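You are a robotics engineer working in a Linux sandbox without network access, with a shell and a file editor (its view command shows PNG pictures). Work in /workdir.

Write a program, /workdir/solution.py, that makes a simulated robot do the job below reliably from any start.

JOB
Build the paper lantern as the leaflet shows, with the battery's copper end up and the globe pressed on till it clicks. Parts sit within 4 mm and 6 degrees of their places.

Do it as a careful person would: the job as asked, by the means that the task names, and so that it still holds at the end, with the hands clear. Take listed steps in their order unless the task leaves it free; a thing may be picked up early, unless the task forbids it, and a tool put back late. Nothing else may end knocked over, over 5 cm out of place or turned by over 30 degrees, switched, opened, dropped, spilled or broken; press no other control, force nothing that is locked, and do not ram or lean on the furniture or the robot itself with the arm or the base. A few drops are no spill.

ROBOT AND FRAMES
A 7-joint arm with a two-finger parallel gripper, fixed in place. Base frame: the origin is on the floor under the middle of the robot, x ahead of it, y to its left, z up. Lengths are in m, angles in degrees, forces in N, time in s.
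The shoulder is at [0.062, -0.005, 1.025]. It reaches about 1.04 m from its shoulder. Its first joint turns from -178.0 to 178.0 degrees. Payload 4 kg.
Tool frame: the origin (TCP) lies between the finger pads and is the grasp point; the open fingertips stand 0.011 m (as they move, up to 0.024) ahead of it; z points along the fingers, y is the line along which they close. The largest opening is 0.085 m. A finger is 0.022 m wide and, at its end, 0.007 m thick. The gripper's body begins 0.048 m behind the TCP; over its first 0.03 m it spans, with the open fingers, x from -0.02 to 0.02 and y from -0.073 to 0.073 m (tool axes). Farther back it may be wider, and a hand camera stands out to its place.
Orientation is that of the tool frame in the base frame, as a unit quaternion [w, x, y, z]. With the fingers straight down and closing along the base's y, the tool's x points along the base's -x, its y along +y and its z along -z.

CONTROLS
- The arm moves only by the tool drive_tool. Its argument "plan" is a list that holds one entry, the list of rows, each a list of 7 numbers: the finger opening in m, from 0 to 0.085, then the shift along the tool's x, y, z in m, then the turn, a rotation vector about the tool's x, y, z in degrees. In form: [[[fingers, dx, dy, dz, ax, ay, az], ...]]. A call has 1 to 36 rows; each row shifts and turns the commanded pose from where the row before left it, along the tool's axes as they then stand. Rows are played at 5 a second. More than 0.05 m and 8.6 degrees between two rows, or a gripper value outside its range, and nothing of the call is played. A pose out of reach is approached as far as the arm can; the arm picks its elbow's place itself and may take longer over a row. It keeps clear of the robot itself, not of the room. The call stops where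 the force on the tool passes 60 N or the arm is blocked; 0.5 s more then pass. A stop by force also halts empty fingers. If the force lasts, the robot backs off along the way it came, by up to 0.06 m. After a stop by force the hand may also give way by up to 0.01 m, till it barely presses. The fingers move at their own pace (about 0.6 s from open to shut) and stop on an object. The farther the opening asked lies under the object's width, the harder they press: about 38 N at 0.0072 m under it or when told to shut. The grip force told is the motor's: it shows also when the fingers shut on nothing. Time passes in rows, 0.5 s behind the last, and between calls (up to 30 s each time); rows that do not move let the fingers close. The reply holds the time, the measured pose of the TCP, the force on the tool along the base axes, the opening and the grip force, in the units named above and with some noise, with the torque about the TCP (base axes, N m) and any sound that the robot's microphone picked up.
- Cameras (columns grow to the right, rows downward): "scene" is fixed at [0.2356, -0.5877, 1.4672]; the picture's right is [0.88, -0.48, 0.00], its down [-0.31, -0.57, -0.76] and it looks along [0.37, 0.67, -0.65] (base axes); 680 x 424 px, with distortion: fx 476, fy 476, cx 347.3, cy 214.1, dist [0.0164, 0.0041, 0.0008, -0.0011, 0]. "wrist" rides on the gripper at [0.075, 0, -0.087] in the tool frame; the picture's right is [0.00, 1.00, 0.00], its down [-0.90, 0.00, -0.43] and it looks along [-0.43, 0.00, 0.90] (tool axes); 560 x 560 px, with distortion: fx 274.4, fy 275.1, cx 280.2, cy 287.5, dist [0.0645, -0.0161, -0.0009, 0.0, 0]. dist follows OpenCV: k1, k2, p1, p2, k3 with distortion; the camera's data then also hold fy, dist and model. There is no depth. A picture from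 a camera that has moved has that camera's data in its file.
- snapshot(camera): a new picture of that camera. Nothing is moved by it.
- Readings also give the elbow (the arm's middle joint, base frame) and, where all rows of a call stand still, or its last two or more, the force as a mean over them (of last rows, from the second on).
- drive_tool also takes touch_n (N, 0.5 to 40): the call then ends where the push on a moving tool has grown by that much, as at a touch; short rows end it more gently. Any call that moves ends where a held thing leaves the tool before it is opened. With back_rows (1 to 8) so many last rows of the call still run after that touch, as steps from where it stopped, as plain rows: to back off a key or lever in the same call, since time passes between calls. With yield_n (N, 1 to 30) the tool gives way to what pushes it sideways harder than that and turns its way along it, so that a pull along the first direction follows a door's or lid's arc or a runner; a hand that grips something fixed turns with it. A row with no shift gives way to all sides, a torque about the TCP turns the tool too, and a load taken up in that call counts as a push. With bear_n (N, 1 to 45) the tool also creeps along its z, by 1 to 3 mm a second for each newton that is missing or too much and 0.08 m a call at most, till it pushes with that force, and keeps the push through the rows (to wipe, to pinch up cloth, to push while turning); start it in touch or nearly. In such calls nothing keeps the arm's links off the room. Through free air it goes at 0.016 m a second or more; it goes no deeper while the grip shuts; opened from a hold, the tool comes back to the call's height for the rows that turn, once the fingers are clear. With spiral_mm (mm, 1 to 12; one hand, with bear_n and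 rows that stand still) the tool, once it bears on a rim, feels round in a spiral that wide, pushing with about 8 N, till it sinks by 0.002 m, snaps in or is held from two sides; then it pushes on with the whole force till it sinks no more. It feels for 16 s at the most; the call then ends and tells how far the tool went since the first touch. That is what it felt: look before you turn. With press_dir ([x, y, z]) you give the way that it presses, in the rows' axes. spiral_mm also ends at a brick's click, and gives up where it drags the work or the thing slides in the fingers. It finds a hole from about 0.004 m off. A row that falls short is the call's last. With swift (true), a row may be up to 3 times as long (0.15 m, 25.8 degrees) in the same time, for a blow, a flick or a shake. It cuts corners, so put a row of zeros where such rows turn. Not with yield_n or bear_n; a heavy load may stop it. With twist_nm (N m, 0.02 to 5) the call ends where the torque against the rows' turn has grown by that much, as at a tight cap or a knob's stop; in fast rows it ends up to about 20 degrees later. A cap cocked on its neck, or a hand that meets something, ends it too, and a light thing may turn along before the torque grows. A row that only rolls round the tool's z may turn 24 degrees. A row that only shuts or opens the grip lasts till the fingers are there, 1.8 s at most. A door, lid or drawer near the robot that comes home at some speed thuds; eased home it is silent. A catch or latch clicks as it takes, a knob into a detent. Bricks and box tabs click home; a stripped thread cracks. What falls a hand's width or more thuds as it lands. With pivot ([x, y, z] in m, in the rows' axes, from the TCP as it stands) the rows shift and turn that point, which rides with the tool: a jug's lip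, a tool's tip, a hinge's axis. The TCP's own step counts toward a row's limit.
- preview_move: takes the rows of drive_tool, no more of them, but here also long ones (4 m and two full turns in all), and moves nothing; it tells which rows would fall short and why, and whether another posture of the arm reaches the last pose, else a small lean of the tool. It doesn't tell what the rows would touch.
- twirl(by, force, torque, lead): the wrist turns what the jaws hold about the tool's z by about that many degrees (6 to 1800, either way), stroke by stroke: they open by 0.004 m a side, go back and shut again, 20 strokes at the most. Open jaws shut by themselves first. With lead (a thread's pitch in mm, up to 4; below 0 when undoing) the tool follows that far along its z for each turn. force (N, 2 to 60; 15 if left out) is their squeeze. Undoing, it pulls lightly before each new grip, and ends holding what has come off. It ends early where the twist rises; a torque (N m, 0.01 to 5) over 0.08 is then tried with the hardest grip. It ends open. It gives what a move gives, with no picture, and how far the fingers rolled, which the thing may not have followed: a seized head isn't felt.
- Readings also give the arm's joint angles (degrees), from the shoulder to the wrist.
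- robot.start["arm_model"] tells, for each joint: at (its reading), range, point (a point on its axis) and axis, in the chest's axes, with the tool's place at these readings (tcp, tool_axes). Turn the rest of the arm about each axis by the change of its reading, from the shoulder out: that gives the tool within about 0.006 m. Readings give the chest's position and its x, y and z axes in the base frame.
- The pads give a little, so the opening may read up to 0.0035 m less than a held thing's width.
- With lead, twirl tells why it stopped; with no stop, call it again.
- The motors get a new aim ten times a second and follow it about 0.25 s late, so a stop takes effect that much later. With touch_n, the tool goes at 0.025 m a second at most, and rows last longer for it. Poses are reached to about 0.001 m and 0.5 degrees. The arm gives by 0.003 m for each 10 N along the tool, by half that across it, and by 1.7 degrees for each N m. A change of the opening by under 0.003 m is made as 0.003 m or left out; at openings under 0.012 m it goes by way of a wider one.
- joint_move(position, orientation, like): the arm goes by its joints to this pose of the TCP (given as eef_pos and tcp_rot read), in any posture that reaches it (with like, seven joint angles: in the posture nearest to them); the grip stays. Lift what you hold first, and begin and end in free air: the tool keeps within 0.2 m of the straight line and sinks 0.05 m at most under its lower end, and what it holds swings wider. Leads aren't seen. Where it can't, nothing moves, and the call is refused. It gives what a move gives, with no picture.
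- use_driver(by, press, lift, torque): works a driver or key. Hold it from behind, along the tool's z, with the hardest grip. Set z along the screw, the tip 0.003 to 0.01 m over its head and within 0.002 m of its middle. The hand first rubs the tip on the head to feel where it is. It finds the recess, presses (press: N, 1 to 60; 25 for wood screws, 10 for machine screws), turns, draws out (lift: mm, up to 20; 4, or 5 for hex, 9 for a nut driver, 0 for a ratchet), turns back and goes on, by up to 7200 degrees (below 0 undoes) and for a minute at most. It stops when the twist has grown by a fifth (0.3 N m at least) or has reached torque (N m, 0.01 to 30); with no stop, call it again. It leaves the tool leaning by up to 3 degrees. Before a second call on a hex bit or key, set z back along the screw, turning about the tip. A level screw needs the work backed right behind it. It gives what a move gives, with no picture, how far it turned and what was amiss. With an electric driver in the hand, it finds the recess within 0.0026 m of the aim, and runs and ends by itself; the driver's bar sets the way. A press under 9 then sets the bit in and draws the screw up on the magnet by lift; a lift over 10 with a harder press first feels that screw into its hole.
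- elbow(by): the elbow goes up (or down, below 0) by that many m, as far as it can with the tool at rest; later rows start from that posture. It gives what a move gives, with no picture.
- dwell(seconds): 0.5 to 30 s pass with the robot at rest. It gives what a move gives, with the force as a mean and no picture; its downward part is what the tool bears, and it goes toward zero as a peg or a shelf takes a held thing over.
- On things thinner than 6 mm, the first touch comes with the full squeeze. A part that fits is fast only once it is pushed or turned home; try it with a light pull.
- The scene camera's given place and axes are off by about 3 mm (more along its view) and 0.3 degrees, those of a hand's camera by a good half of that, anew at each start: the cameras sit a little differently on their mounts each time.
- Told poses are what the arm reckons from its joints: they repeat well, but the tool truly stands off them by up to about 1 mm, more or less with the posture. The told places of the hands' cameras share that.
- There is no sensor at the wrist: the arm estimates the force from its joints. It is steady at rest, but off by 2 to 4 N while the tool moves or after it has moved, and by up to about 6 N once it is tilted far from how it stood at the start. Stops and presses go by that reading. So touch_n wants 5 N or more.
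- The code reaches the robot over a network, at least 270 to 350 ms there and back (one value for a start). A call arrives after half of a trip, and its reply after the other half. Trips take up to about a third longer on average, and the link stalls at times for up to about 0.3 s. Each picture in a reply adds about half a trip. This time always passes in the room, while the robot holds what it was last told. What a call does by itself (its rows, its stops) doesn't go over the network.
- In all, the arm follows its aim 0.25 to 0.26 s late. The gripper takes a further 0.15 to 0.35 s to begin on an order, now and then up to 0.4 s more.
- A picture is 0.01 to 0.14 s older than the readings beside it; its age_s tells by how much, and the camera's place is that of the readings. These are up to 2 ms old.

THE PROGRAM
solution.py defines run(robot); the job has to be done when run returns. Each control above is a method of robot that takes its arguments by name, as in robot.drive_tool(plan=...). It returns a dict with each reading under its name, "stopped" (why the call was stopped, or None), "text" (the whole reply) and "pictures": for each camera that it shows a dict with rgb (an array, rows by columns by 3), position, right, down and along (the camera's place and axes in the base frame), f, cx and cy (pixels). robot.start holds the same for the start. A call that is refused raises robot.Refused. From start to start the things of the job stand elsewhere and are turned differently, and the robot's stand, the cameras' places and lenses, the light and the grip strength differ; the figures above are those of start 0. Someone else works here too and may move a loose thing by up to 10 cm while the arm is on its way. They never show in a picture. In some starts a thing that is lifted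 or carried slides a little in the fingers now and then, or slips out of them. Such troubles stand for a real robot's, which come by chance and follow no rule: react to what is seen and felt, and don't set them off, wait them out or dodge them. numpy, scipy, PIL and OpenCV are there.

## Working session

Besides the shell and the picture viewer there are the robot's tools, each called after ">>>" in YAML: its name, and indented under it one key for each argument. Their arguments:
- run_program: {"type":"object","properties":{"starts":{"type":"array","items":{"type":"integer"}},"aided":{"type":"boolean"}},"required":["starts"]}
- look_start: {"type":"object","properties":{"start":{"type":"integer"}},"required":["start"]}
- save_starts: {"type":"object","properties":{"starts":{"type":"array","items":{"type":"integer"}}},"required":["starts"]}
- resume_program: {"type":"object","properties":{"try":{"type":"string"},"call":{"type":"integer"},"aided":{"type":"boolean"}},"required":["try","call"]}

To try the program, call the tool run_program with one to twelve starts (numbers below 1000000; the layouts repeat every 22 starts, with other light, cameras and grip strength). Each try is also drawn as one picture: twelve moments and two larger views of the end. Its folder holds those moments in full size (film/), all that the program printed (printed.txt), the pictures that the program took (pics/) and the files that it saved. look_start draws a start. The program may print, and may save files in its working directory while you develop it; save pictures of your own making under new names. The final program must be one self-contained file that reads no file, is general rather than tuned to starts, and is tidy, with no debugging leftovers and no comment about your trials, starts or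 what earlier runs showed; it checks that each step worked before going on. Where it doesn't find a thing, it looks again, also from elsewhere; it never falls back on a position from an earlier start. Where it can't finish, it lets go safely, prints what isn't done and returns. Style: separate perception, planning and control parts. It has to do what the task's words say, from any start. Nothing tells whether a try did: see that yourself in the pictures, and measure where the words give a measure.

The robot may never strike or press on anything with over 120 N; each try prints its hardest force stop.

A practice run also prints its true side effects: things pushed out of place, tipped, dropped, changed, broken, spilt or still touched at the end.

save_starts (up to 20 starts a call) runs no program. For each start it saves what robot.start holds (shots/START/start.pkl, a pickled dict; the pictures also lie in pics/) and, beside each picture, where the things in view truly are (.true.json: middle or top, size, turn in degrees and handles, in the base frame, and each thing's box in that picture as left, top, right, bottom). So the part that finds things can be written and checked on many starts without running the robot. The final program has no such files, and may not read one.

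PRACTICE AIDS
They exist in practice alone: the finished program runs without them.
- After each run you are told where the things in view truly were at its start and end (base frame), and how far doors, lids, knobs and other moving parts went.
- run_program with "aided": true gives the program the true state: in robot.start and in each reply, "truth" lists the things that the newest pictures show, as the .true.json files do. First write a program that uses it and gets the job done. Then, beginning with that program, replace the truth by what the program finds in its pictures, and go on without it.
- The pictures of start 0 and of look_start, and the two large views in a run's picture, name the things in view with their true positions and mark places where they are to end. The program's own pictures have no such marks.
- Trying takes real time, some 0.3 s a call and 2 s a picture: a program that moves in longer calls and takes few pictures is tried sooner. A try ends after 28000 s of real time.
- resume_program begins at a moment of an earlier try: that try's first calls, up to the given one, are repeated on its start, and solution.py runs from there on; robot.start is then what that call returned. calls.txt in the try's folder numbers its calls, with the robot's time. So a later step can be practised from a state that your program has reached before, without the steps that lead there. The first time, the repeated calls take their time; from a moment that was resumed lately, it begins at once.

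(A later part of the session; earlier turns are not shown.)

```bash
cd /workdir && cat src/f_job.py
```

```text
# ======================================================================================
# The job
# ======================================================================================

OVERVIEW = [((0.43, 0.33, 1.12), 20, 10), ((0.56, 0.26, 1.08), 35, 22), ((0.58, 0.04, 1.08), 0, 22),
            ((0.54, -0.18, 1.08), -30, 20), ((0.43, -0.18, 1.10), -10, 0), ((0.45, 0.05, 1.10), 0, -5)]
SECOND_LOOK = [((0.52, 0.36, 1.08), -50, 5), ((0.66, 0.20, 1.08), -40, 12), ((0.68, -0.02, 1.08), 50, 12),
               ((0.64, -0.22, 1.08), 40, 10), ((0.48, -0.32, 1.08), 30, 5), ((0.46, 0.0, 1.08), 0, -8)]
ROUND_THE_BASE = [(0.21, -135, -10), (0.22, -45, 25), (0.24, 45, 10), (0.26, 135, -10)]     # height, turn, tilt
HOPS = np.array([(0, 0), (0, 0), (0.8, 0), (-0.8, 0), (0, 0.8), (0, -0.8), (0, 0), (1.6, 0), (-1.6, 0), (0.8, 0.8),
                 (-0.8, -0.8), (-0.8, 0.8), (0.8, -0.8), (0, 1.6), (0, -1.6), (2.4, 0), (-2.4, 0)]) * MM
HOVER = 0.016                           # how far over its seat's rim a part is held for lining up
SETBACKS = 5                            # how often the mounting of one part may go wrong


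class Job:
    """Builds the lantern step by step, looking before and after each."""

    def __init__(self, robot):
        self.arm, self.reach, self.scene = Arm(robot), Reach(robot.start), Scene()
        self.planner = Planner(self.reach, self.scene)
        self.held = self.grasp = None       # the part in the fingers, placed in the tool frame, and how it was taken
        self.has_clicked = False

    # ---- looking ----

    def survey(self):
        """Finds the table and the base, calibrates the camera on the base, and finds all the other things."""
        first = pointing(*OVERVIEW[0])
        self.arm.jump(first, self.reach.joints(first))
        for stations in (OVERVIEW, SECOND_LOOK, OVERVIEW):
            views = self.look_from(pointing(*station) for station in stations)
            base, score = search(BASE, views, Table(views, ROUGH_TABLE))
            if score < SURE:
                continue
            outward = bearing(base.place - self.reach.shoulder)
            close = self.look_from(pointing(base.place + UP * height, outward + turn, tilt) for height, turn, tilt in ROUND_THE_BASE)
            base = calibrate(self.arm.camera, base, views + close)
            if min(edge_match(base, [view])[0] for view in close) > SURE:
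                self.scene.begin(Table(views + close, base.place[2]), base)
                return self.take_stock(views + close)
        raise Trouble("the base is not to be found")

    def take_stock(self, views=None):
        """Looks over the whole table, and again from elsewhere while a part is missing."""
        if not self.held:
            self.arm.grip(0.085)
        views = views or self.look_from(pointing(*station) for station in OVERVIEW)
        self.scene.update(views)
        self.scene.seek(views, self.held)
        if self.scene.lacking(self.held):
            more = self.look_from(pointing(*station) for station in SECOND_LOOK)
            self.scene.seek(more, self.held)
            self.scene.seek_fallen(views + more, self.held)

    def look(self):
        """Takes a picture, and notes how the held part now lies in the fingers."""
        self.arm.anchor()
        view = self.arm.look()
        if self.held:
            self.check_grip()
            fit, score, has_slid = fit_held(self.held, inverse(self.grasp.hold), view)
            if score > SURE:
                self.held = fit
                if has_slid:
                    self.grasp.hold = inverse(fit.pose)
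            view.cover(self.held)
        return view

    def look_from(self, tools):
        views = []
        for tool in tools:
            self.travel(self.reach.within(tool, 0.03))
            views.append(self.look())
        return views

    def look_at(self, place, turns, height=0.3, aside=0.0):
        return self.look_from(self.planner.viewpoint(place, turn, height, aside) for turn in turns)

    def study(self, part):
        """Refits a loose part, any way round, in close pictures from two sides."""
        if not self.scene.confirm(part, self.look_at(part.middle, (-50, 50)), any_way_round=True):
            raise Trouble(f"the {part.shape.name} is no longer where it was")

    def sight(self, thing):
        """Refits a thing in a new picture, if that shows enough of it."""
        view = self.look()
        if view.shows(thing) and not self.scene.confirm(thing, [view]):
            raise Trouble(f"the {thing.shape.name} is no longer where it was")
        return view

    def check_grip(self):
        if self.held and self.arm.opening < self.grasp.width - 0.0042:
            name, self.held = self.held.shape.name, None
            raise Trouble(f"the {name} is not in the fingers")

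    # ---- moving ----

    def glide(self, path, rest=3):
        """Follows a path through free air."""
        arrived = self.arm.follow(path, rest)
        self.check_grip()
        if not arrived:
            raise Trouble("the arm did not get to where it was going")

    def travel(self, target, toward=None):
        """Goes over all things to a pose. Before a long way down toward a thing, it looks whether that is still there."""
        arm, body = self.arm, hand_skin(round(max(self.arm.opening, self.arm.width), 3))
        if self.held:
            body = np.vstack([body, self.held.skin()])
        if arm.swivel > (60 if self.held else 35):
            self.glide(self.planner.climb(arm.aim, body, self.planner.ceiling() + 0.07), 1)
            arm.jump(arm.aim, self.reach.joints(arm.aim))
        across, down = self.planner.route(arm.aim, self.reach.within(target), body)
        if toward and len(down) > 3:
            self.glide(across)
            self.sight(toward)
            across = []
        self.glide(across + down)

    def rise(self, height, step=0.01):
        self.glide(line(self.arm.aim, self.reach.within(raised(self.arm.aim, height)), step, 6))

    def close_in(self, thing, hold, opening):
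        """Brings the open fingers round a thing, looking from above it and again before they shut."""
        arm = self.arm
        arm.grip(opening)
        self.travel(raised(thing.pose @ hold, 0.04), thing)
        self.sight(thing)
        arm.move(self.reach.within(raised(thing.pose @ hold, 0.036)), rest=1)
        if not arm.move(thing.pose @ hold, 0.005, rest=2, touch_n=9):
            self.rise(0.02)
            raise Trouble(f"the fingers met something on the way to the {thing.shape.name}")
        self.sight(thing)
        if gap(arm.aim, thing.pose @ hold)[0] > 0.0008:
            arm.move(thing.pose @ hold, 0.002, 2, rest=2)

    def take(self, part, grasp):
        """Picks up a loose part."""
        arm = self.arm
        self.close_in(part, grasp.hold, grasp.opening)
        arm.grip(0.0)
        off = twist_of(inverse(part.pose @ grasp.hold) @ arm.pose) * [1, 0, 1, 0, 1, 0]     # the pads centre the rest
        grasp.hold = grasp.hold @ pose(off[:3], off[3:])
        self.held, self.grasp = part.at(inverse(grasp.hold)), grasp
        self.scene.loose.remove(part)
        self.check_grip()
        self.rise(0.03, 0.008)
        if part.shape not in RACKS:         # it shows best against the bare table
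            self.look()
            grasp.hold = inverse(self.held.pose)

    def release(self):
        self.arm.grip(self.grasp.opening)
        self.held = None
        self.rise(0.04)

    def choose_seat(self, seats):
        grasp = Grasp(inverse(self.held.pose), self.grasp.width, self.grasp.opening)
        seat = self.planner.best_seat(self.held, grasp, seats, self.planner.ceiling())[1]
        if seat is None:
            self.grasp.is_for_mounting = False
            raise Trouble(f"the {self.held.shape.name} cannot be put in place as it is held")
        return seat

    def set_down(self, seats):
        """Puts the held part down at one of these (cost, pose) seats, and lets go once it is felt to stand there."""
        arm, seat = self.arm, self.choose_seat(seats)
        self.travel(raised(seat @ inverse(self.held.pose), 0.035))
        self.look()
        tool = seat @ inverse(self.held.pose)
        arm.move(raised(tool, 0.032), 0.005, 2, rest=2)
        touched = not (arm.move(raised(tool, 0.008), 0.004, touch_n=7) and arm.move(raised(tool, -0.008), 0.001, touch_n=5))
        self.check_grip()
        if not touched or arm.pose[2, 3] > tool[2, 3] + 0.008:
            self.rise(0.03)
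            raise Trouble(f"the {self.held.shape.name} does not come to stand where it should")
        part = self.held.at(seat)
        self.scene.loose.append(part)
        self.release()
        self.sight(part)
        return part

    def put_away(self):
        """Frees the hand: the held part goes back into its stand, or onto a free spot."""
        slots = [(0.0, twin) for slot in self.scene.empty_slots(self.held.shape) for twin in self.held.shape.twins(slot)]
        self.set_down(slots if self.held.shape is PANEL else self.planner.standing_seats(self.held))

    def stand_up(self, part):
        """Sets a lying part upright on a free spot, if need be by way of laying it elsewhere. None if there is no way."""
        for _ in range(3):
            self.study(part)
            plans = ((self.planner.transfer(part, seats), seats) for seats_for in (self.planner.standing_seats, self.planner.lying_seats)
                     for seats in [seats_for(part)])
            grasp, seats = next((plan for plan in plans if plan[0]), (None, None))
            if grasp is None:
                break
            self.take(part, grasp)
            part = self.set_down(seats)
            if part.is_upright:
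                return part
        return None

    def draw_near(self):
        """Slides the base, by the holder in its socket, to where the arm reaches over it."""
        arm, scene, holder = self.arm, self.scene, self.scene.built(HOLDER)[0]
        target = self.planner.building_place()
        if gap(target, scene.lantern.pose)[0] < 0.012:
            return
        self.grasp = self.planner.transfer(holder.at(scene.lantern.pose @ holder.pose), [(0, target @ holder.pose)])
        if self.grasp is None:
            raise Trouble("the base is out of reach")
        hold = holder.pose @ self.grasp.hold
        self.close_in(scene.lantern, hold, self.grasp.opening)
        arm.grip(0.0)
        arm.move(target @ hold, 0.005, 2, rest=2, touch_n=20)
        reached = arm.pose @ inverse(hold)
        scene.lantern.pose = pose((*reached[:2, 3], scene.table.height), (0, 0, bearing(reached[:, 0])))
        self.release()
        self.sight(scene.lantern)

    # ---- building ----

    def open_seats(self, joint):
        """The empty seats of this kind of part as (cost, pose) in the base frame, with all their equal turns."""
        return [(0.0, twin) for seat in self.scene.open_seats(joint) for twin in joint.shape.twins(self.scene.lantern.pose @ seat)]

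    def sight_seat(self, joint, seat):
        """Refits the lantern, and the posts if they guide the part, in a new picture."""
        view = self.sight(self.scene.lantern)
        if joint.guide is POST:
            for post in self.scene.guides(joint, seat):
                self.scene.confirm_member(post, [view])

    def line_up(self, joint, seat, hop):
        """Brings the held part just over its seat by sight; returns the tool's pose with the part seated."""
        arm, scene = self.arm, self.scene
        for _ in range(4):
            if joint.shape is FRAME:        # it hides the lantern
                self.look()
            else:
                self.sight_seat(joint, seat)
            tool = scene.mouth(joint, seat) @ inverse(self.held.pose)
            distance, angle = gap(arm.aim, raised(tool, joint.depth + HOVER))
            if distance < 0.0025 and angle < 1.5:
                break
            self.glide(line(arm.aim, self.reach.within(raised(tool, joint.depth + HOVER)), 0.004, 2))
        tool = pose(spin(bearing(tool[:, 1]) + 90)[:3, :2] @ hop) @ tool
        if arm.move(raised(tool, joint.depth + 0.004), 0.003, rest=3, touch_n=9):
            arm.anchor()
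        return tool

    def lower(self, joint, tool):
        """Lets the lined-up part down into its seat. False if it is held up at the rim or on the way."""
        arm = self.arm
        for height, step in ((joint.depth - 0.004, 0.0012), (joint.depth - 0.012, 0.002), (0.003, 0.004), (-0.003, 0.001)):
            if height < arm.aim[2, 3] - tool[2, 3] - 0.001 and (height > 0.002 or step < 0.002):
                if not arm.move(raised(tool, height), step, rest=2, touch_n=7) or arm.lag > 0.0015:
                    break
        self.check_grip()
        highest = tool[2, 3] + min(0.007 + joint.depth / 20, joint.depth - 0.0035)
        if joint.shape is GLOBE and arm.pose[2, 3] > highest:       # its collar fits closer than the eye can tell
            arm.feel_round()
            self.check_grip()
        return arm.pose[2, 3] < highest

    def insert(self, joint):
        """Puts the held part into an empty seat, trying a little to each side if it meets the rim."""
        arm, lantern = self.arm, self.scene.lantern
        seat = inverse(lantern.pose) @ self.choose_seat(self.open_seats(joint))

        def over_seat():
            return raised(lantern.pose @ seat @ inverse(self.held.pose), joint.depth + HOVER)

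        if joint.shape is FRAME:
            self.travel(raised(over_seat() @ pose((-0.11, 0, 0)), 0.02))
            self.sight_seat(joint, seat)
        self.travel(over_seat(), lantern)
        for hop in HOPS:
            tool = self.line_up(joint, seat, hop)
            if self.lower(joint, tool):
                arm.move(raised(arm.aim, max(0.0, arm.lag - 0.001)), 0.004, rest=1)
                return seat
            self.glide(line(arm.aim, self.reach.within(raised(tool, joint.depth + HOVER)), 0.005, 6))
        self.grasp.is_for_mounting = False
        raise Trouble(f"the {joint.shape.name} does not go in")

    def press(self, globe):
        """Pushes on the globe's top with the fingertips, harder and harder. False if it does not click."""
        arm, lantern = self.arm, self.scene.lantern

        def touching():
            return pointing(carry(lantern.pose @ globe.seat, GLOBE.top + UP * fingertip(0.02)), bearing(arm.aim[:, 1]) + 90)

        self.travel(raised(touching(), 0.04))
        arm.grip(0.02)
        self.sight(lantern)
        tool = touching()
        self.glide(line(arm.aim, raised(tool, 0.014), 0.005, 2))
        arm.anchor()
        arm.move(raised(tool, 0.011), 0.002, rest=1)
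        arm.move(raised(tool, -0.006), 0.002, touch_n=5)
        for _ in range(14):
            drift = (arm.pose - tool)[:3, 3] * [1, 1, 0]
            arm.move(pose(-drift / 2) @ raised(arm.aim, -0.003), 0.001, rest=2)
            if arm.clicked or arm.force[2] > 42:
                break
        clicked = arm.clicked
        arm.move(raised(tool, 0.008), 0.006, 2)
        self.glide(line(arm.aim, raised(tool, 0.03), 0.006, 2))
        return clicked

    def inspect(self, member):
        """Checks that a part sits in its place, if need be from the sides. If not, it no longer counts as built."""
        scene, views = self.scene, [self.look()]
        for turns in ((), (-80, 80)):
            views += self.look_at(scene.lantern.place, turns, 0.32, 0.1)
            score, perched = scene.judge(member, views) if scene.confirm(scene.lantern, views) else (0.0, None)
            if score:
                return
        scene.lantern.shape.members.remove(member)
        scene.loose += [perched] if perched else []
        raise Trouble(f"the {member.shape.name} is not seen in its place")

    def fetch(self, joint):
        """Picks up a part of this kind so that it can go into one of its seats: a fallen one first, else the nearest."""
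        parts = sorted(self.scene.waiting(joint.shape), key=lambda part: (part.is_upright, length(part.place - self.reach.shoulder)))
        for part in filter(None, (part if part.is_upright else self.stand_up(part) for part in parts)):
            if joint.shape is GLOBE:
                self.draw_near()
            if joint.shape is POST:
                self.study(part)
            grasp = self.planner.transfer(part, self.open_seats(joint))
            if grasp:
                grasp.is_for_mounting = True
                return self.take(part, grasp)
        raise Trouble(f"the {joint.shape.name} {'cannot be brought to its seat' if parts else 'is not to be found'}")

    def mount(self, joint):
        """Brings one part of this kind into the lantern and lets go of it."""
        if self.held and not self.grasp.is_for_mounting:
            self.put_away()
        if not self.held:
            self.fetch(joint)
        seat = self.insert(joint)
        self.scene.lantern.shape.members.append(Member(joint.shape, seat))
        self.release()

    def click_on(self, globe):
        """Presses the globe home. If it does not click, it counts as loose, to be put on anew."""
        self.has_clicked = self.has_clicked or self.press(globe) or self.press(globe)
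        if not self.has_clicked:
            self.scene.lantern.shape.members.remove(globe)
            self.scene.loose.append(globe.at(self.scene.lantern.pose @ globe.seat))
            raise Trouble("the globe does not click")

    def persist(self, joint):
        """Adds one more part of this kind to the lantern and checks it, taking stock anew after each setback."""
        count, trouble = len(self.scene.built(joint.shape)), None
        for _ in range(SETBACKS + 1):
            try:
                if trouble:
                    self.take_stock()
                if len(self.scene.built(joint.shape)) == count:
                    self.mount(joint)
                member = self.scene.built(joint.shape)[-1]
                if joint.shape is GLOBE:
                    self.click_on(member)
                return self.inspect(member)
            except Trouble as setback:
                trouble = setback
        raise trouble

    def build(self):
        self.survey()
        for joint in LEAFLET:
            while self.scene.open_seats(joint):
                self.persist(joint)
        views = self.look_at(self.scene.lantern.place, (-70, 70), 0.36, 0.1)
        self.scene.confirm(self.scene.lantern, views)
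        for member in self.scene.built(FRAME) + self.scene.built(LID):
            if not self.scene.judge(member, views)[0]:
                raise Trouble(f"the {member.shape.name} is not seen in its place at the end")

    def give_up(self):
        """Lets go of what is held, on the table, and takes the hand clear."""
        with contextlib.suppress(Trouble):
            if self.held:
                self.put_away()
        with contextlib.suppress(Trouble):
            if self.held:
                place = self.planner.free_spots(self.held, 0.0)[0][1]
                self.travel(pointing(place + UP * 0.2, bearing(place - self.reach.shoulder)))
                self.arm.move(raised(self.arm.aim, -0.19), 0.005, touch_n=6)
                self.release()
        with contextlib.suppress(Trouble):
            self.travel(pointing(*OVERVIEW[-1]))


def run(robot):
    job = Job(robot)
    try:
        job.build()
        print("The lantern is built.")
    except Trouble as trouble:
        job.give_up()
        missing = [joint.shape.name for joint in LEAFLET for _ in job.scene.open_seats(joint)]
        print(f"Not finished, since {trouble}. Not in place: {', '.join(missing) or 'see above'}.")
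```

```bash
cd /workdir && cat dev/x_log.py dev/x_drop.py dev/x_plan.py dev/x_resume.py dev/off.py dev/s.sh dev/ed.py dev/build.sh
```

```text
# ---- development only ----
import pickle, time, traceback, sys
np.set_printoptions(precision=2, suppress=True, linewidth=200)
_LOG = open('dbg.txt', 'w', buffering=1); _calls = []; _state = dict(t=0, pic=0, truth=None)
def dbg(*a): print(f"[{len(_calls)} t{_state['t']:.0f} p{_state['pic']}]", *a, file=_LOG)
def tw(m): return twist_of(m) * [1e3, 1e3, 1e3, 1, 1, 1]
class Recorder:
    def __init__(self, robot): self.robot, self.start, self.Refused = robot, robot.start, robot.Refused
    def __getattr__(self, name):
        def call(**kw):
            try: r = getattr(self.robot, name)(**kw)
            except self.Refused as e:
                _calls.append((name, kw, str(e))); dbg('REFUSED', name, e); raise
            _calls.append((name, kw, r)); _state['t'] = r.get('t', _state['t'])
            if name == 'snapshot': _state['pic'] += 1; _state['truth'] = r.get('truth')
            else:
                odd = [l for l in r['text'].split('\n') if any(w in l.lower() for w in ('sound', 'click', 'thud', 'left the', 'reach', 'heard'))]
                if r['stopped'] and 'as much as was asked' not in r['stopped'] or odd: dbg('   stop:', (r['stopped'] or '')[:100], 'z', r['eef_pos'][2], *[o[:150] for o in odd])
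            return r
        return call
def _wrap(owner, name, show):
    old = getattr(owner, name) if owner else globals()[name]
    def new(*a, **k):
        t0 = time.time(); r = old(*a, **k); s = show(r, *a, **k)
        if s is not None: dbg(name, s, f'({time.time()-t0:.0f}s)' if time.time() - t0 > 3 else '')
        return r
    setattr(owner, name, new) if owner else globals().__setitem__(name, new)
def _tool(T): return f"{T[:3,3].round(3).tolist()} head {bearing(T[:,1])+90:.0f} tilt {180-lean_of(T):.0f}"
_wrap(None, 'search', lambda r, sh, *a, **k: f"{sh.name} {r[1]:.2f} " + (f"{r[0].middle.round(3).tolist()} lean {lean_of(r[0].pose):.0f}" if r[0] else '') if r[1] < 0.5 or _state['pic'] > 10 else None)
_wrap(None, 'calibrate', lambda r, c, t, v: f"{tw(c.error)} z {r.place[2]:.4f} {edge_match(r,v)}")
_wrap(None, 'find_bottles', lambda r, *a: [b.place[:2].round(3).tolist() for b in r])
def _ov(tag, v, things, others=(), size=450, pad=16):
    uv = np.vstack([v.outline(t, others)[1] for t in things])
    if not len(uv): return
    c = (uv.min(0) + uv.max(0)) / 2; h = (uv.max(0) - uv.min(0)).max() / 2 + pad
    k = size / (2 * h); M = np.array([[k, 0, -k * (c[0] - h)], [0, k, -k * (c[1] - h)]])
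    im = cv2.warpAffine(v.image.astype(np.uint8)[..., ::-1].copy(), M, (size, size), flags=cv2.INTER_CUBIC)
    for p in uv @ M[:, :2].T + M[:, 2]: cv2.circle(im, tuple((p * 16).astype(int).tolist()), 14, (0, 255, 0), -1, cv2.LINE_AA, 4)
    cv2.imwrite(f"ov_{_state['pic']:03d}_{tag.replace(' ','')}.jpg", im)
def _m(m): return ' '.join(f'{x:.1f}' for x in tw(m))
def _fit(tag, r, p, v, others=(), world=None):
    _ov(tag + p.shape.name, v[-1], [world or r[0]], others)
    d = gap(p.pose, r[0].pose); _state.setdefault('scores', {}).setdefault(tag + p.shape.name, []).append(round(float(r[1]), 2))
    if d[0] > 0.0012 or d[1] > 1.2 or r[1] < 0.5: return f"{p.shape.name} {r[1]:.2f} moved {_m(inverse(p.pose)@r[0].pose)}"
def _held(r, h, e, v):
    _state.setdefault('held', []).append((_state['pic'], h.shape.name, e.copy(), r[0].pose.copy(), r[1], r[2]))
    _ov('held' + h.shape.name, v, [r[0].at(v.tool @ r[0].pose)]); _state.setdefault('scores', {}).setdefault('held' + h.shape.name, []).append(round(float(r[1]), 2))
    d = r[0].pose @ inverse(e); p = pose((0, 0, 0.012))
    if r[2] or r[1] < 0.5: return f"{h.shape.name} {r[1]:.2f} by {_m(inverse(p) @ d @ p)}" + ' SLID' * int(r[2])
_wrap(None, 'fit_held', _held)
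_wrap(None, 'fit_standing', lambda r, p, v, o, *a, **k: _fit('', r, p, v, o) if len(v) < 5 or r[1] < 0.45 else None)
_wrap(None, 'fit_resting', lambda r, p, v, o: _fit('', r, p, v, o))
def _member(r, s, m, v):
    rest = Thing(BASE.holding(x for x in s.lantern.shape.members if x is not m), s.lantern.pose); t = m.at(s.lantern.pose @ m.pose)
    caller = sys._getframe(2).f_code.co_name
    if caller != 'sight_seat' or not r:
        _ov('member' + m.shape.name, v[-1], [t], [rest])
        return f"{m.shape.name} {bool(r)} {edge_match(t, v, [rest])[0]:.2f} {_m(inverse(m.seat) @ m.pose)}"
_wrap(None, 'fit_perched', lambda r, p, v, o: f"{p.shape.name} {r[1]:.2f} {_m(inverse(p.pose) @ r[0].pose)}")
_wrap(None, "search_lying_post", lambda r, *a: f"{r[1]:.2f} {r[0] and r[0].middle}")
_wrap(Scene, 'judge', lambda r, s, m, v: None if r[0] else f"{m.shape.name} NOT HOME {r[1] is not None}")
_wrap(Scene, 'confirm_member', _member)
_wrap(Job, 'lower', lambda r, s, j, t: f"{j.shape.name} {r} at {_m(inverse(t) @ s.arm.pose)} F {s.arm.force}")
_wrap(Job, 'press', lambda r, s, t: f"{r}")
_wrap(Arm, 'jump', lambda r, s, *a: f"{s.joints}" if _state['pic'] else None)
_wrap(Planner, 'transfer', lambda r, s, p, *a, **k: f"{p.shape.name} " + (_tool(p.pose @ r.hold) if r else 'NONE'))
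_wrap(Planner, 'building_place', lambda r, s, *a: f"{s.scene.lantern.place.round(3).tolist()} by {tw(inverse(s.scene.lantern.pose)@r)} span {length((r[:3,3]-s.reach.shoulder)[:2]):.3f}")
_wrap(Job, 'choose_seat', lambda r, s, *a: _tool(r @ inverse(s.held.pose)))
_wrap(Arm, 'grip', lambda r, s, w: f"{s.opening*1e3:.1f}" if w == 0 else None)
_oldinit = Trouble.__init__
Trouble.__init__ = lambda self, *a: (dbg('TROUBLE', *a), _oldinit(self, *a))[1]
_run = run
def run(robot):
    t0 = time.time()
    try: _run(Recorder(robot))
    except Exception: dbg(traceback.format_exc()); print(traceback.format_exc()[-400:])
    finally:
        dbg('end', round(time.time() - t0), {k: min(v) for k, v in _state.get('scores', {}).items()})
        if type(robot).__name__ != 'Replay':
            for c in _calls:
                if c[0] == 'snapshot':
                    for p in c[2]['pictures'].values(): p['rgb'] = cv2.imencode('.png', p['rgb'])[1]
            pickle.dump(dict(start=robot.start, calls=_calls, held=_state.get('held')), open('log.pkl', 'wb'))


import os
_DROPS = {}
_oldfollow = Arm.follow
def _follow(self, path, rest=0, **options):
    job = _state.get('job')
    if job and job.held and self.width == 0 and not options and job.grasp.is_for_mounting:
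        name = job.held.shape.name; key = (name, len(job.scene.built(job.held.shape)))
        if key in _DROPS:
            path = [step for a, b in zip([self.aim, *path], path) for step in line(a, b, 0.045, 8)]
            for i, step in enumerate(path):
                _DROPS[key] -= gap(([self.aim] + path)[0] if i == 0 else path[i - 1], step)[0]
                if _DROPS[key] < 0:
                    del _DROPS[key]; part = [self.aim] + path[:i + 4]
                    rows = [[0.0 if k < i else max(0.013, job.grasp.width + 0.004), *map(float, twist_of(inverse(a) @ b))] for k, (a, b) in enumerate(zip(part, part[1:]))][:36]
                    self._note(self._call('drive_tool', plan=[rows])); self.anchor(); _oldfollow(self, [self.aim]); dbg('DROPPED', key, self.pose[:3, 3])
                    _state['dropped'] = name
                    return False
    return _oldfollow(self, path, rest, **options)
Arm.follow = _follow
_oldjob = Job.__init__
def _job(self, robot):
    _oldjob(self, robot); _state['job'] = self
    rng = np.random.default_rng(int(robot.start['pictures']['wrist']['rgb'].sum()))
    for name, count, low, high in _PLAN:
        _DROPS[name, int(rng.integers(count))] = rng.uniform(low, high)
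    dbg('drops', _DROPS)
Job.__init__ = _job
_oldstock = Job.take_stock
def _stock(self, views=None):
    _oldstock(self, views)
    name = _state.pop('dropped', None)
    if name:
        tr = {}
        for c in _calls[-40:]:
            if c[0] == 'snapshot':
                for t in c[2].get('truth') or []:
                    if name.split()[-1] in t['name'] and 'stand' not in t['name']: tr[tuple(np.round(t['centre'], 2))] = (t['centre'], t['tilt'])
        dbg('TRUTH', list(tr.values())); dbg('FOUND', [(p.middle.round(3).tolist(), round(lean_of(p.pose))) for p in self.scene.loose if p.shape.name == name])
Job.take_stock = _stock
_PLAN = [("battery", 1, 0.04, 0.25), ("post", 4, 0.04, 0.3), ("top frame", 1, 0.03, 0.3), ("lid", 1, 0.03, 0.35)]


_oldseek = Scene.seek
def _seek(self, views, held):
    if not self.loose and not self.lantern.shape.members:
        for joint in LEAFLET:
            for seat in joint.seats:
                self.seek_in_seat(Member(joint.shape, seat), views)
            if self.open_seats(joint): break
        self.loose = []
        dbg('resumed with', [m.shape.name for m in self.lantern.shape.members])
    _oldseek(self, views, held)
Scene.seek = _seek
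_oldsurvey = Job.survey
def _survey(self):
    self.arm.grip(0.085); self.arm.move(raised(self.arm.aim, max(0.0, 1.05 - self.arm.aim[2, 3])))
    _oldsurvey(self); self.has_clicked = bool(self.scene.built(GLOBE))
Job.survey = _survey
_run2 = run
def run(robot):
    if not robot.start['pictures'].get('wrist'):
        robot.start['pictures'] = robot.snapshot(camera='wrist')['pictures']
    if 'arm_model' not in robot.start: dbg('no arm model', list(robot.start))
    _run2(robot)
import pickle,sys,time,numpy as np,cv2,subprocess,glob,importlib.util
sys.path.insert(0,'/workdir/dev')
from mont import mont
src=''.join(open(f).read() for f in sorted(glob.glob('/workdir/src/[a-z]_*.py')))
open('/tmp/sol_off.py','w').write(src)
exec(compile(src,'/tmp/sol_off.py','exec'),globals())
np.set_printoptions(precision=3,suppress=True,linewidth=170)
NAMES={'lantern base':BASE,'lamp holder':HOLDER,'battery':BATTERY,'top frame':FRAME,'lantern lid':LID,'grooved post':POST,'paper panel':PANEL,'lamp globe':GLOBE}
def true_things(truth):
    out=[]
    for t in truth:
        if t['name'] in NAMES and t['name']!='lamp globe':
            out.append(Thing(NAMES[t['name']],pose([*t['centre'][:2],t['foot_top_z'][0]],(0,0,t['yaw']))))
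    return out
def load(s,run='007'):
    d=pickle.load(open(f'/workdir/runs/{run}_start{s}/log.pkl','rb'))
    cam=Camera(d['log'][0]['pic'],d['log'][0]['pose'])
    views=[View(l['pic'],cam,l['pose'],l['opening']) for l in d['log']]
    truth={}
    for tr in [l['truth'] for l in d['log']]+[d['start']['truth']]:
        for t in tr or []:
            truth.setdefault((t['name'],tuple(np.round(t['centre'],2))),t)
    return cam,views,list(truth.values()),d
def overlay(v,things,size=400,pad=14,others=(),whole=False,dots=True):
    px=[v.outline(t,others)[1] for t in things]; uv=np.vstack(px)
    if len(uv)==0: return np.zeros((size,size,3),np.uint8)
    c=(uv.min(0)+uv.max(0))/2; h=(uv.max(0)-uv.min(0)).max()/2+pad
    if whole: c=np.array([280,280]);h=280
    k=size/(2*h); M=np.array([[k,0,-k*(c[0]-h)],[0,k,-k*(c[1]-h)]])
    im=cv2.warpAffine(np.clip(v.image,0,255).astype(np.uint8)[...,::-1].copy(),M,(size,size),flags=cv2.INTER_CUBIC)
    if dots:
        for p in uv@M[:,:2].T+M[:,2]: cv2.circle(im,tuple((p*16).astype(int).tolist()),15,(0,255,0),-1,cv2.LINE_AA,4)
    return im

import os
def P(r):
    w,x,y,z=r['tcp_rot']; return pose(r['eef_pos'],np.degrees(Rotation.from_quat([x,y,z,w]).as_rotvec()))
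class Run:
    """views of a logged run, with the calibrated camera; view(k) counts pictures from 1"""
    def __init__(s,name):
        s.dir=f'/workdir/runs/{name}'; s.d=pickle.load(open(s.dir+'/log.pkl','rb')); s.shots=[]; last=s.d['start']
        for i,(n,kw,r) in enumerate(s.d['calls']):
            if n=='snapshot': s.shots.append((r,last,i))
            elif not isinstance(r,str): last=r
        s.cam=Camera(s.d['start']['pictures']['wrist'],P(s.d['start']))
        f=s.dir+'/cal.pkl'
        if not os.path.exists(f):
            vs=[s.view(k) for k in range(1,11)]; base=search(BASE,vs[:6],Table(vs[:6],0.74))[0]; base=calibrate(s.cam,base,vs)
            pickle.dump((s.cam.told,s.cam.drift,s.cam.error,base.pose),open(f,'wb'))
        s.cam.told,s.cam.drift,s.cam.error,s.base=pickle.load(open(f,'rb'))
        t=[t for t in s.truth(7) or [] if t['name']=='lantern base']
        s.bias=np.r_[s.base[:2,3]-t[0]['centre'][:2],s.base[2,3]-0.74] if t else np.zeros(3)
    def view(s,k):
        r,last,i=s.shots[k-1]; p=r['pictures']['wrist']
        return View(dict(p,rgb=cv2.imdecode(p['rgb'],1)),s.cam,P(last),last['opening'])
    def truth(s,k): return s.shots[k-1][0].get('truth')
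    def reading(s,k): return s.shots[k-1][1]
def scene_from(R,ks,vs):
    """the scene by the truth of these pictures; returns it and the truth of what is not upright"""
    th={}
    for tr in [R.truth(k) for k in ks]:
        for t in tr: th[t['name'],tuple(np.round(t['centre'],2))]=t
    sc=Scene(); T=Table(vs,R.base[2,3]); odd=[]
    at=lambda t: pose(np.r_[t['centre'][:2],t['foot_top_z'][0]]+R.bias,(0,0,t['yaw']))
    b=[t for t in th.values() if t['name']=='lantern base'][0]; sc.begin(T,Thing(BASE,at(b)))
    for t in th.values():
        nm=t['name']
        if 'stand' in nm: sc.stands.append(Thing(POST_STAND if 'post' in nm else PANEL_STAND,at(t)))
        elif 'bottle' in nm: sc.bottles.append(Thing(BOTTLE,at(t)))
        elif nm in NAMES and nm!='lantern base':
            if t['tilt']>15:
                odd.append(t)
                if nm=='lamp globe': sc.loose.append(Thing(GLOBE,pose(np.r_[t['centre'][:2],0.74]+R.bias,(0,0,t['yaw']))@GLOBE.stances[1].attitudes[0]))
            elif np.abs((inverse(sc.lantern.pose)@at(t))[:2,3]).max()<0.07: sc.lantern.shape.members.append(Member(NAMES[nm],inverse(sc.lantern.pose)@at(t)))
            else: sc.loose.append(Thing(NAMES[nm],at(t)))
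    sc.footprints=np.vstack([t.skin() for t in sc.things()])
    return sc,odd
#!/bin/bash
# s.sh RUN START [n]: the unusual lines of a run's log
grep -vE "calibrate|find_bottles|grip [0-9]|choose_seat|transfer [a-z ]* \[|(lower [a-z ]*|press) True|confirm_member [a-z ]* True|building_place|heard: snap|fit_perched|fit_standing post|confirm_member post False|jump|transfer globe NONE|fit_resting globe 0.[6-9]|\] end " /workdir/runs/$1_start$2/dbg.txt | cut -c1-${4:-150} | head -${3:-30}
def sub(path, old, new):
    path='/workdir/src/'+path if '/' not in path else path
    s=open(path).read(); assert s.count(old)==1,(path,old[:60],s.count(old)); open(path,'w').write(s.replace(old,new))
def block(path, start, end, new):
    """replaces from start up to (not including) end"""
    path='/workdir/src/'+path if '/' not in path else path
    s=open(path).read(); assert s.count(start)==1,(path,start,s.count(start)); i=s.index(start); j=s.index(end,i+1) if end else len(s)
    open(path,'w').write(s[:i]+new+s[j:])
#!/bin/bash
# usage: build.sh [extra files appended for development]
cd /workdir; cat src/[a-z]_*.py "$@" > solution.py; python3 -m py_compile solution.py
```

```bash
cd /workdir && dev/s.sh 025 61 120 170; cat runs/025_start61/printed.txt
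```

```text
[0 t0 p0] drops {('battery', 0): 0.09662758002824409, ('post', 0): 0.18233802203569652, ('top frame', 0): 0.2864740302361638, ('lid', 0): 0.13254442635446223}
[37 t114 p16] fit_held holder 0.72 by -0.2 0.0 0.3 -0.0 -0.1 -5.5 SLID 
[60 t158 p22]    stop:  z 0.9584 heard: thud
[61 t159 p22] DROPPED ('battery', 0) [ 0.64 -0.    0.96]
[61 t159 p22] TROUBLE the battery is not in the fingers
[76 t187 p28] search battery 0.61 [0.623, -0.136, 0.752] lean 90 
[76 t187 p28] TRUTH [([0.635, -0.001, 0.765], 0), ([0.636, -0.001, 0.795], 0), ([0.623, -0.135, 0.753], 90)]
[76 t187 p28] FOUND [([0.623, -0.136, 0.752], 90)]
[213 t511 p67]    stop:  z 1.059 heard: thud
[214 t513 p67] DROPPED ('post', 0) [0.66 0.03 1.06]
[214 t513 p67] TROUBLE the post is not in the fingers
[227 t537 p73] search post 0.11 [0.455, 0.14, 0.814] lean 0 (11s)
[239 t577 p79] search post 0.18 [0.694, 0.109, 0.814] lean 0 (16s)
[239 t577 p79] judge post NOT HOME False 
[239 t577 p79] judge post NOT HOME False 
[239 t577 p79] judge post NOT HOME False 
[239 t577 p79] judge post NOT HOME False 
[239 t577 p79] search_lying_post 0.71 [0.52 0.06 0.75] (15s)
[239 t577 p79] TRUTH [([0.609, 0.244, 0.821], 0), ([0.602, 0.201, 0.821], 0), ([0.594, 0.158, 0.821], 0), ([0.587, 0.114, 0.821], 0), ([0.525, 0.061, 0.749], 90)]
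[239 t577 p79] FOUND [([0.594, 0.158, 0.821], 0), ([0.602, 0.201, 0.821], 0), ([0.609, 0.244, 0.821], 0), ([0.525, 0.062, 0.748], 90)]
[243 t616 p81] fit_resting post 0.45 moved 0.1 -0.8 0.1 -0.1 0.1 0.2 
[243 t616 p81] fit_resting post 0.50 moved -0.4 -1.1 0.1 -0.2 0.1 -0.2 
[243 t616 p81] fit_resting post 0.43 moved -1.0 0.3 0.1 0.1 0.2 -0.2 
[286 t722 p92] lower post False at 0.1 0.0 -17.9 0.0 0.1 0.1 F [-1.1  0.7  8.7] 
[290 t730 p93] lower post False at -0.1 -0.2 -18.0 0.0 -0.1 -0.4 F [-0.3  0.4  8.2] 
[294 t738 p94] lower post False at 0.2 0.3 -18.3 0.1 -0.0 0.1 F [-0.9  1.7  5.4] 
[298 t746 p95] lower post False at 0.1 -0.6 -18.2 0.0 -0.1 0.1 F [-0.4 -0.1  8.2] 
[302 t754 p96] lower post False at 1.0 -0.5 -18.3 0.1 0.2 -0.1 F [-0.1 -0.9  2. ] 
[306 t762 p97] lower post False at 0.4 -0.4 -18.4 0.1 -0.2 0.4 F [ 0.5 -1.4  7.1] 
[310 t770 p98] lower post False at 0.5 -0.3 -18.3 -0.1 0.2 0.4 F [-2.2  0.2  5.8] 
[314 t778 p99] lower post False at 0.1 -0.4 -18.5 0.4 -0.0 0.3 F [-1.1 -0.3  1.9] 
[318 t786 p100] lower post False at 0.0 -0.1 -18.4 0.3 0.1 -0.3 F [-0.1 -0.1  7.6] 
[322 t795 p101] lower post False at 0.2 -0.3 -18.5 -0.1 -0.2 0.1 F [-3.3 -1.   7.6] 
[326 t803 p102] lower post False at -0.1 0.1 -18.4 -0.3 -0.0 0.1 F [-1.6 -0.8  6.9] 
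[330 t811 p103] lower post False at 0.1 -0.7 -18.4 -0.1 -0.0 0.1 F [-0.3  1.3  0.8] 
[334 t820 p104] lower post False at -0.4 -0.2 -18.5 -0.3 -0.0 0.2 F [ 0.1 -0.2  1.9] 
[338 t828 p105] lower post False at -0.2 0.8 -18.6 0.3 0.2 -0.4 F [ 0.  -0.2  1.2] 
[342 t835 p106] lower post False at 0.0 -0.2 -18.8 -0.2 0.0 -0.1 F [-0.8  0.4  3.3] 
[346 t843 p107] lower post False at -0.3 -0.1 -18.7 -0.1 0.1 0.0 F [-0.4  0.2  2.3] 
[350 t852 p108] lower post False at -0.6 0.1 -18.6 0.0 0.2 -0.0 F [ 1.5 -0.4  1.2] 
[351 t854 p108] TROUBLE the post does not go in
[361 t876 p113] fit_held post 0.49 by 0.0 0.0 -0.0 -0.0 0.1 0.0 
[365 t892 p115] fit_held post 0.48 by -0.0 0.0 -0.0 -0.1 0.1 0.0 
[389 t945 p122] lower post False at 0.1 0.8 -18.2 0.2 0.3 0.4 F [-0.2  0.1  0.1] 
[393 t953 p123] lower post False at -0.1 -0.2 -18.1 -0.3 -0.0 -0.1 F [1.3 0.  1.5] 
[397 t961 p124] lower post False at -0.1 0.4 -18.1 -0.1 -0.0 -0.1 F [0.3 0.4 2.9] 
[401 t969 p125] lower post False at 0.1 -0.4 -18.1 -0.1 0.0 0.3 F [-0.2  1.3  2.1] 
[405 t976 p126] lower post False at 0.1 -0.1 -17.8 -0.1 -0.0 -0.2 F [-1.1 -0.9  0. ] 
[409 t984 p127] lower post False at -0.5 -0.2 -17.9 -0.3 -0.2 -0.2 F [-1.3  0.1  7.2] 
[413 t992 p128] lower post False at -0.0 0.3 -18.0 -0.0 0.1 0.3 F [ 0.   1.  -0.3] 
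[417 t1000 p129] lower post False at 0.1 -0.6 -18.1 0.1 0.2 -0.3 F [0.  1.  1.3] 
[421 t1008 p130] lower post False at 0.0 -0.1 -18.0 -0.3 -0.2 -0.2 F [0.7 0.9 0.1] 
[425 t1016 p131] lower post False at 0.1 0.6 -18.0 -0.2 -0.1 0.2 F [-1.1  1.9 -0.8] 
[429 t1024 p132] lower post False at -0.6 0.2 -17.9 0.1 0.2 -0.3 F [-0.2 -0.1  2.5] 
[433 t1032 p133] lower post False at -0.3 -0.5 -18.1 0.1 -0.0 0.2 F [-1.6  0.1  1.7] 
[437 t1040 p134] lower post False at 0.3 -0.3 -18.0 -0.3 -0.3 0.2 F [-0.9  1.3  0.1] 
[441 t1048 p135] lower post False at 0.0 0.3 -18.1 0.1 0.2 0.3 F [-0.8 -1.6  1.3] 
[445 t1056 p136] lower post False at -0.4 0.2 -18.1 -0.2 0.1 0.3 F [ 0.1 -0.6  1.8] 
[449 t1064 p137] lower post False at 0.7 0.5 -18.1 -0.1 -0.0 -0.3 F [1.2 1.  1.4] 
[455 t1075 p139] lower post False at -0.2 -0.1 -18.2 -0.1 -0.0 -0.3 F [-1.3  0.3  0.9] 
[456 t1077 p139] TROUBLE the post does not go in
[495 t1171 p153] lower post False at -0.4 -0.4 -17.6 0.1 0.1 -0.4 F [-2.3  1.3  6.3] 
[594 t1377 p179] lower panel False at 11.6 -0.0 -131.5 0.0 -0.1 0.1 F [-1.6  0.5  6.3] 
[598 t1385 p180] lower panel False at 12.2 -0.1 -130.9 0.4 -0.6 0.1 F [-0.7  0.3  5. ] 
[604 t1402 p181] lower panel False at 2.4 0.1 -13.7 -0.3 0.0 -0.2 F [ 1.2 -1.4 -2.2] (12s)
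[610 t1417 p183] lower panel False at 11.9 -0.5 -131.3 0.1 -0.6 0.4 F [0.2 0.6 7.6] 
[614 t1425 p184] lower panel False at 11.7 -0.6 -131.7 0.4 0.1 -0.1 F [-1.6 -0.1  5.7] 
[618 t1434 p185] lower panel False at 12.1 -0.0 -131.2 0.1 -0.5 -0.2 F [0.2 0.  4.7] 
[622 t1442 p186] lower panel False at 12.0 -0.1 -131.4 0.3 -0.2 0.2 F [-1.8 -0.4  5.5] 
[626 t1450 p187] lower panel False at 12.5 0.1 -130.9 0.4 -0.6 0.2 F [-0.8  0.2  6.3] 
[630 t1458 p188] lower panel False at 11.5 -0.2 -131.4 0.4 -0.3 0.1 F [-0.6  0.4  6.7] 
[634 t1467 p189] lower panel False at 11.5 -0.3 -131.5 0.4 0.1 -0.1 F [ 1.2 -2.1  6.4] 
[638 t1475 p190] lower panel False at 11.7 0.2 -131.5 0.3 -0.2 0.2 F [-0.2  1.1  1.3] 
[642 t1483 p191] lower panel False at 11.2 0.8 -131.2 -0.1 -0.3 0.2 F [1.  0.8 4.9] 
[646 t1491 p192] lower panel False at 11.9 0.5 -131.1 0.3 -0.2 0.1 F [ 1.1 -0.3  2.6] 
[650 t1500 p193] lower panel False at 12.0 -0.2 -131.0 0.2 -0.4 0.1 F [0.1 0.7 5.4] 
[654 t1508 p194] lower panel False at 11.8 -0.5 -131.0 0.2 -0.3 0.0 F [0.2 0.1 6.1] 
[674 t1553 p199] fit_resting base 0.48 moved 0.1 0.0 0.0 -0.0 0.0 -0.1 
[691 t1594 p202]    stop: stopped in row 7: the held thing left the tool; the commanded pose is now the measured one z 0.9104 stopped in row 7: the held thing left the to
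[691 t1594 p202] TROUBLE the panel is not in the fingers
[704 t1618 p208] fit_standing panel 0.07 moved -0.0 -0.9 0.0 -6.5 0.0 0.2 
[704 t1618 p208] fit_standing panel 0.07 moved -0.2 0.2 0.0 -0.2 -0.0 0.2 
[716 t1651 p211] lower panel False at 13.3 -0.6 -131.6 0.1 0.5 0.2 F [-0.3 -1.2  5. ] 
[720 t1660 p212] lower panel False at 12.8 -0.2 -131.5 0.0 0.6 0.0 F [ 0.9 -1.   3.1] (3s)
[724 t1668 p213] lower panel False at 13.3 0.2 -131.5 0.2 0.6 0.1 F [-0.8 -0.6  6.1] 
[746 t1720 p218] lower panel False at 24.5 0.3 -129.5 -0.0 0.5 -0.1 F [-0.9  0.2  3.7] (3s)
[750 t1729 p219] lower panel False at 23.9 -0.2 -129.9 0.2 0.7 0.4 F [-0.3 -0.9  5. ] (3s)
[754 t1738 p220] lower panel False at 24.1 0.0 -129.8 -0.4 0.3 0.0 F [-0.7 -0.2  5.4] 
[760 t1756 p221] lower panel False at 1.2 0.2 -15.3 -0.2 -0.1 -0.2 F [-1.8 -0.5 -1.2] (16s)
[764 t1770 p222] lower panel False at 23.8 -0.4 -128.9 0.5 -0.3 0.4 F [-0.3 -1.9  4.7] (3s)
[774 t1793 p224] fit_resting base 0.50 moved 0.0 -0.6 0.0 0.0 -0.0 0.1 
[788 t1820 p228] DROPPED ('top frame', 0) [ 0.55 -0.14  0.96]
[788 t1820 p228] TROUBLE the top frame is not in the fingers
[801 t1845 p234] fit_resting lid 0.46 moved -0.3 -0.1 0.0 0.0 -0.0 -0.6 
[801 t1845 p234] search top frame 0.20 [0.581, -0.151, 0.749] lean 0 (8s)
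[813 t1883 p240] search top frame 0.23 [0.58, -0.15, 0.749] lean 0 (12s)
[813 t1883 p240] confirm_member top frame False 0.22 0.0 0.0 0.0 0.0 0.0 0.0 
[813 t1883 p240] judge top frame NOT HOME False 
[813 t1883 p240] TRUTH [([0.735, -0.209, 0.75], 0), ([0.735, -0.209, 0.78], 0), ([0.544, -0.262, 0.762], 172)]
[813 t1883 p240] FOUND []
[813 t1883 p240] TROUBLE the top frame is not to be found
[828 t1924 p246] fit_resting lid 0.46 moved -0.1 0.0 0.0 0.0 -0.0 -0.1 
[828 t1924 p246] search top frame 0.20 [0.58, -0.15, 0.749] lean 0 (11s)
[840 t1962 p252] search top frame 0.24 [0.58, -0.151, 0.749] lean 0 (13s)
[840 t1962 p252] confirm_member top frame False 0.22 0.0 0.0 0.0 0.0 0.0 0.0 
[840 t1962 p252] judge top frame NOT HOME False 
[840 t1962 p252] TROUBLE the top frame is not to be found
[853 t1999 p258] fit_resting lid 0.47 moved 0.0 -0.0 0.1 0.0 -0.0 -0.0 
[853 t1999 p258] search top frame 0.20 [0.581, -0.151, 0.749] lean 0 (9s)
[865 t2038 p264] search top frame 0.23 [0.58, -0.15, 0.749] lean 0 (15s)
[865 t2038 p264] confirm_member top frame False 0.22 0.0 0.0 0.0 0.0 0.0 0.0 
[865 t2038 p264] judge top frame NOT HOME False 
[865 t2038 p264] TROUBLE the top frame is not to be found
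[880 t2082 p270] fit_resting lid 0.47 moved -0.0 -0.0 0.0 0.0 -0.0 -0.1 
[880 t2082 p270] search top frame 0.20 [0.58, -0.151, 0.749] lean 0 (7s)
[892 t2118 p276] search top frame 0.24 [0.581, -0.151, 0.749] lean 0 (10s)
[892 t2118 p276] confirm_member top frame False 0.22 0.0 0.0 0.0 0.0 0.0 0.0 
[892 t2118 p276] judge top frame NOT HOME False 
[892 t2118 p276] TROUBLE the top frame is not to be found
[905 t2154 p282] fit_resting lid 0.47 moved -0.1 0.0 0.0 0.0 -0.0 -0.0 
Not finished, since the top frame is not to be found. Not in place: top frame, lid.
```

```bash
cd /workdir && dev/s.sh 025 49 80 170
```

```text
[0 t0 p0] drops {('battery', 0): 0.15854103790382287, ('post', 0): 0.1404796923145108, ('top frame', 0): 0.08296260839019262, ('lid', 0): 0.24299878700425784}
[22 t57 p10] search stand with panels 0.49 [0.635, 0.41, 0.808] lean 0 (59s)
[58 t158 p21]    stop:  z 0.9769 heard: thud
[59 t159 p21] DROPPED ('battery', 0) [0.58 0.26 0.98]
[59 t159 p21] TROUBLE the battery is not in the fingers
[72 t183 p27] search battery 0.56 [0.517, 0.237, 0.753] lean 90 (4s)
[72 t183 p27] TRUTH [([0.569, 0.273, 0.765], 0), ([0.569, 0.272, 0.794], 0), ([0.515, 0.236, 0.753], 90)]
[72 t183 p27] FOUND [([0.517, 0.237, 0.753], 90)]
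[76 t200 p29] transfer battery NONE 
[89 t236 p34] fit_held battery 0.50 by -0.1 -0.0 -0.0 -0.0 -0.1 0.0 
[95 t248 p35] fit_resting battery 0.60 moved -0.0 1.5 0.2 -0.3 -0.0 0.0 
[209 t540 p68]    stop: stopped in row 2: it sank and bears again, or is held from two sides; the commanded pose is now the  z 0.8451
[239 t603 p74]    stop:  z 1.062 heard: thud
[240 t604 p74] DROPPED ('post', 0) [0.51 0.28 1.06]
[240 t604 p74] TROUBLE the post is not in the fingers
[255 t632 p80] search post 0.29 [0.931, 0.007, 0.815] lean 0 (17s)
[267 t678 p86] search post 0.25 [0.917, 0.063, 0.815] lean 0 (13s)
[267 t678 p86] judge post NOT HOME False 
[267 t678 p86] judge post NOT HOME False 
[267 t678 p86] judge post NOT HOME False 
[267 t678 p86] judge post NOT HOME False 
[267 t678 p86] search_lying_post 0.60 [0.56 0.32 0.78] (30s)
[267 t678 p86] TRUTH [([0.455, 0.425, 0.821], 0), ([0.467, 0.383, 0.821], 0), ([0.479, 0.34, 0.821], 0), ([0.492, 0.298, 0.821], 0), ([0.558, 0.315, 0.776], 91)]
[267 t678 p86] FOUND [([0.48, 0.341, 0.821], 0), ([0.468, 0.383, 0.821], 0), ([0.455, 0.425, 0.821], 0), ([0.559, 0.315, 0.776], 91)]
[271 t717 p88] transfer post NONE (5s)
[299 t815 p96] fit_resting post 0.60 moved 0.2 -1.2 0.3 -0.1 -0.0 -0.4 
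[307 t830 p98]    stop: stopped in row 10: the held thing left the tool; the commanded pose is now the measured one z 0.9639 heard: thud stopped in row 10: the held thing
[307 t830 p98] TROUBLE the post is not in the fingers
[322 t860 p104] search post 0.25 [0.912, 0.062, 0.815] lean 0 (20s)
[334 t906 p110] search post 0.25 [0.917, 0.063, 0.815] lean 0 (17s)
[334 t906 p110] judge post NOT HOME False 
[334 t906 p110] judge post NOT HOME False 
[334 t906 p110] judge post NOT HOME False 
[334 t906 p110] judge post NOT HOME False 
[334 t906 p110] search_lying_post 0.74 [0.46 0.06 0.75] (25s)
[334 t906 p110] fit_resting post 0.75 moved 0.4 0.2 0.0 -0.0 0.1 -1.3 
[334 t906 p110] fit_resting post 0.78 moved 0.2 0.3 0.0 -0.1 0.0 1.3 
[511 t1328 p156] fit_standing panel 0.76 moved 0.7 1.2 -0.1 0.3 -0.0 0.1 
[527 t1368 p159] fit_standing panel 0.75 moved 0.5 -0.5 -0.1 1.8 -0.0 0.0 
[554 t1426 p165]    stop: stopped in row 6: the held thing left the tool; the commanded pose is now the measured one z 0.7986 stopped in row 6: the held thing left the to
[554 t1426 p165] TROUBLE the top frame is not in the fingers
[567 t1452 p171] search top frame 0.77 [0.74, -0.118, 0.75] lean 0 
[577 t1475 p174]    stop: stopped in row 7: the held thing left the tool; the commanded pose is now the measured one z 0.7989 stopped in row 7: the held thing left the to
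[577 t1475 p174] TROUBLE the top frame is not in the fingers
[590 t1501 p180] search top frame 0.77 [0.741, -0.119, 0.75] lean 0 
[601 t1526 p183] DROPPED ('top frame', 0) [ 0.68 -0.13  0.8 ]
[601 t1526 p183] TROUBLE the top frame is not in the fingers
[614 t1551 p189] search top frame 0.77 [0.74, -0.119, 0.75] lean 0 
[614 t1551 p189] TRUTH [([0.739, -0.118, 0.75], 0)]
[614 t1551 p189] FOUND [([0.74, -0.119, 0.75], 0)]
[650 t1626 p200]    stop:  z 0.9691 heard: thud
[651 t1627 p200] DROPPED ('lid', 0) [0.59 0.06 0.97]
[651 t1627 p200] TROUBLE the lid is not in the fingers
[664 t1651 p206] search lid 0.66 [0.575, -0.0, 0.755] lean 0 
[664 t1651 p206] TRUTH [([0.565, -0.05, 0.755], 0), ([0.564, -0.049, 0.785], 0), ([0.575, 0.0, 0.755], 0)]
[664 t1651 p206] FOUND [([0.575, -0.0, 0.755], 0)]
```

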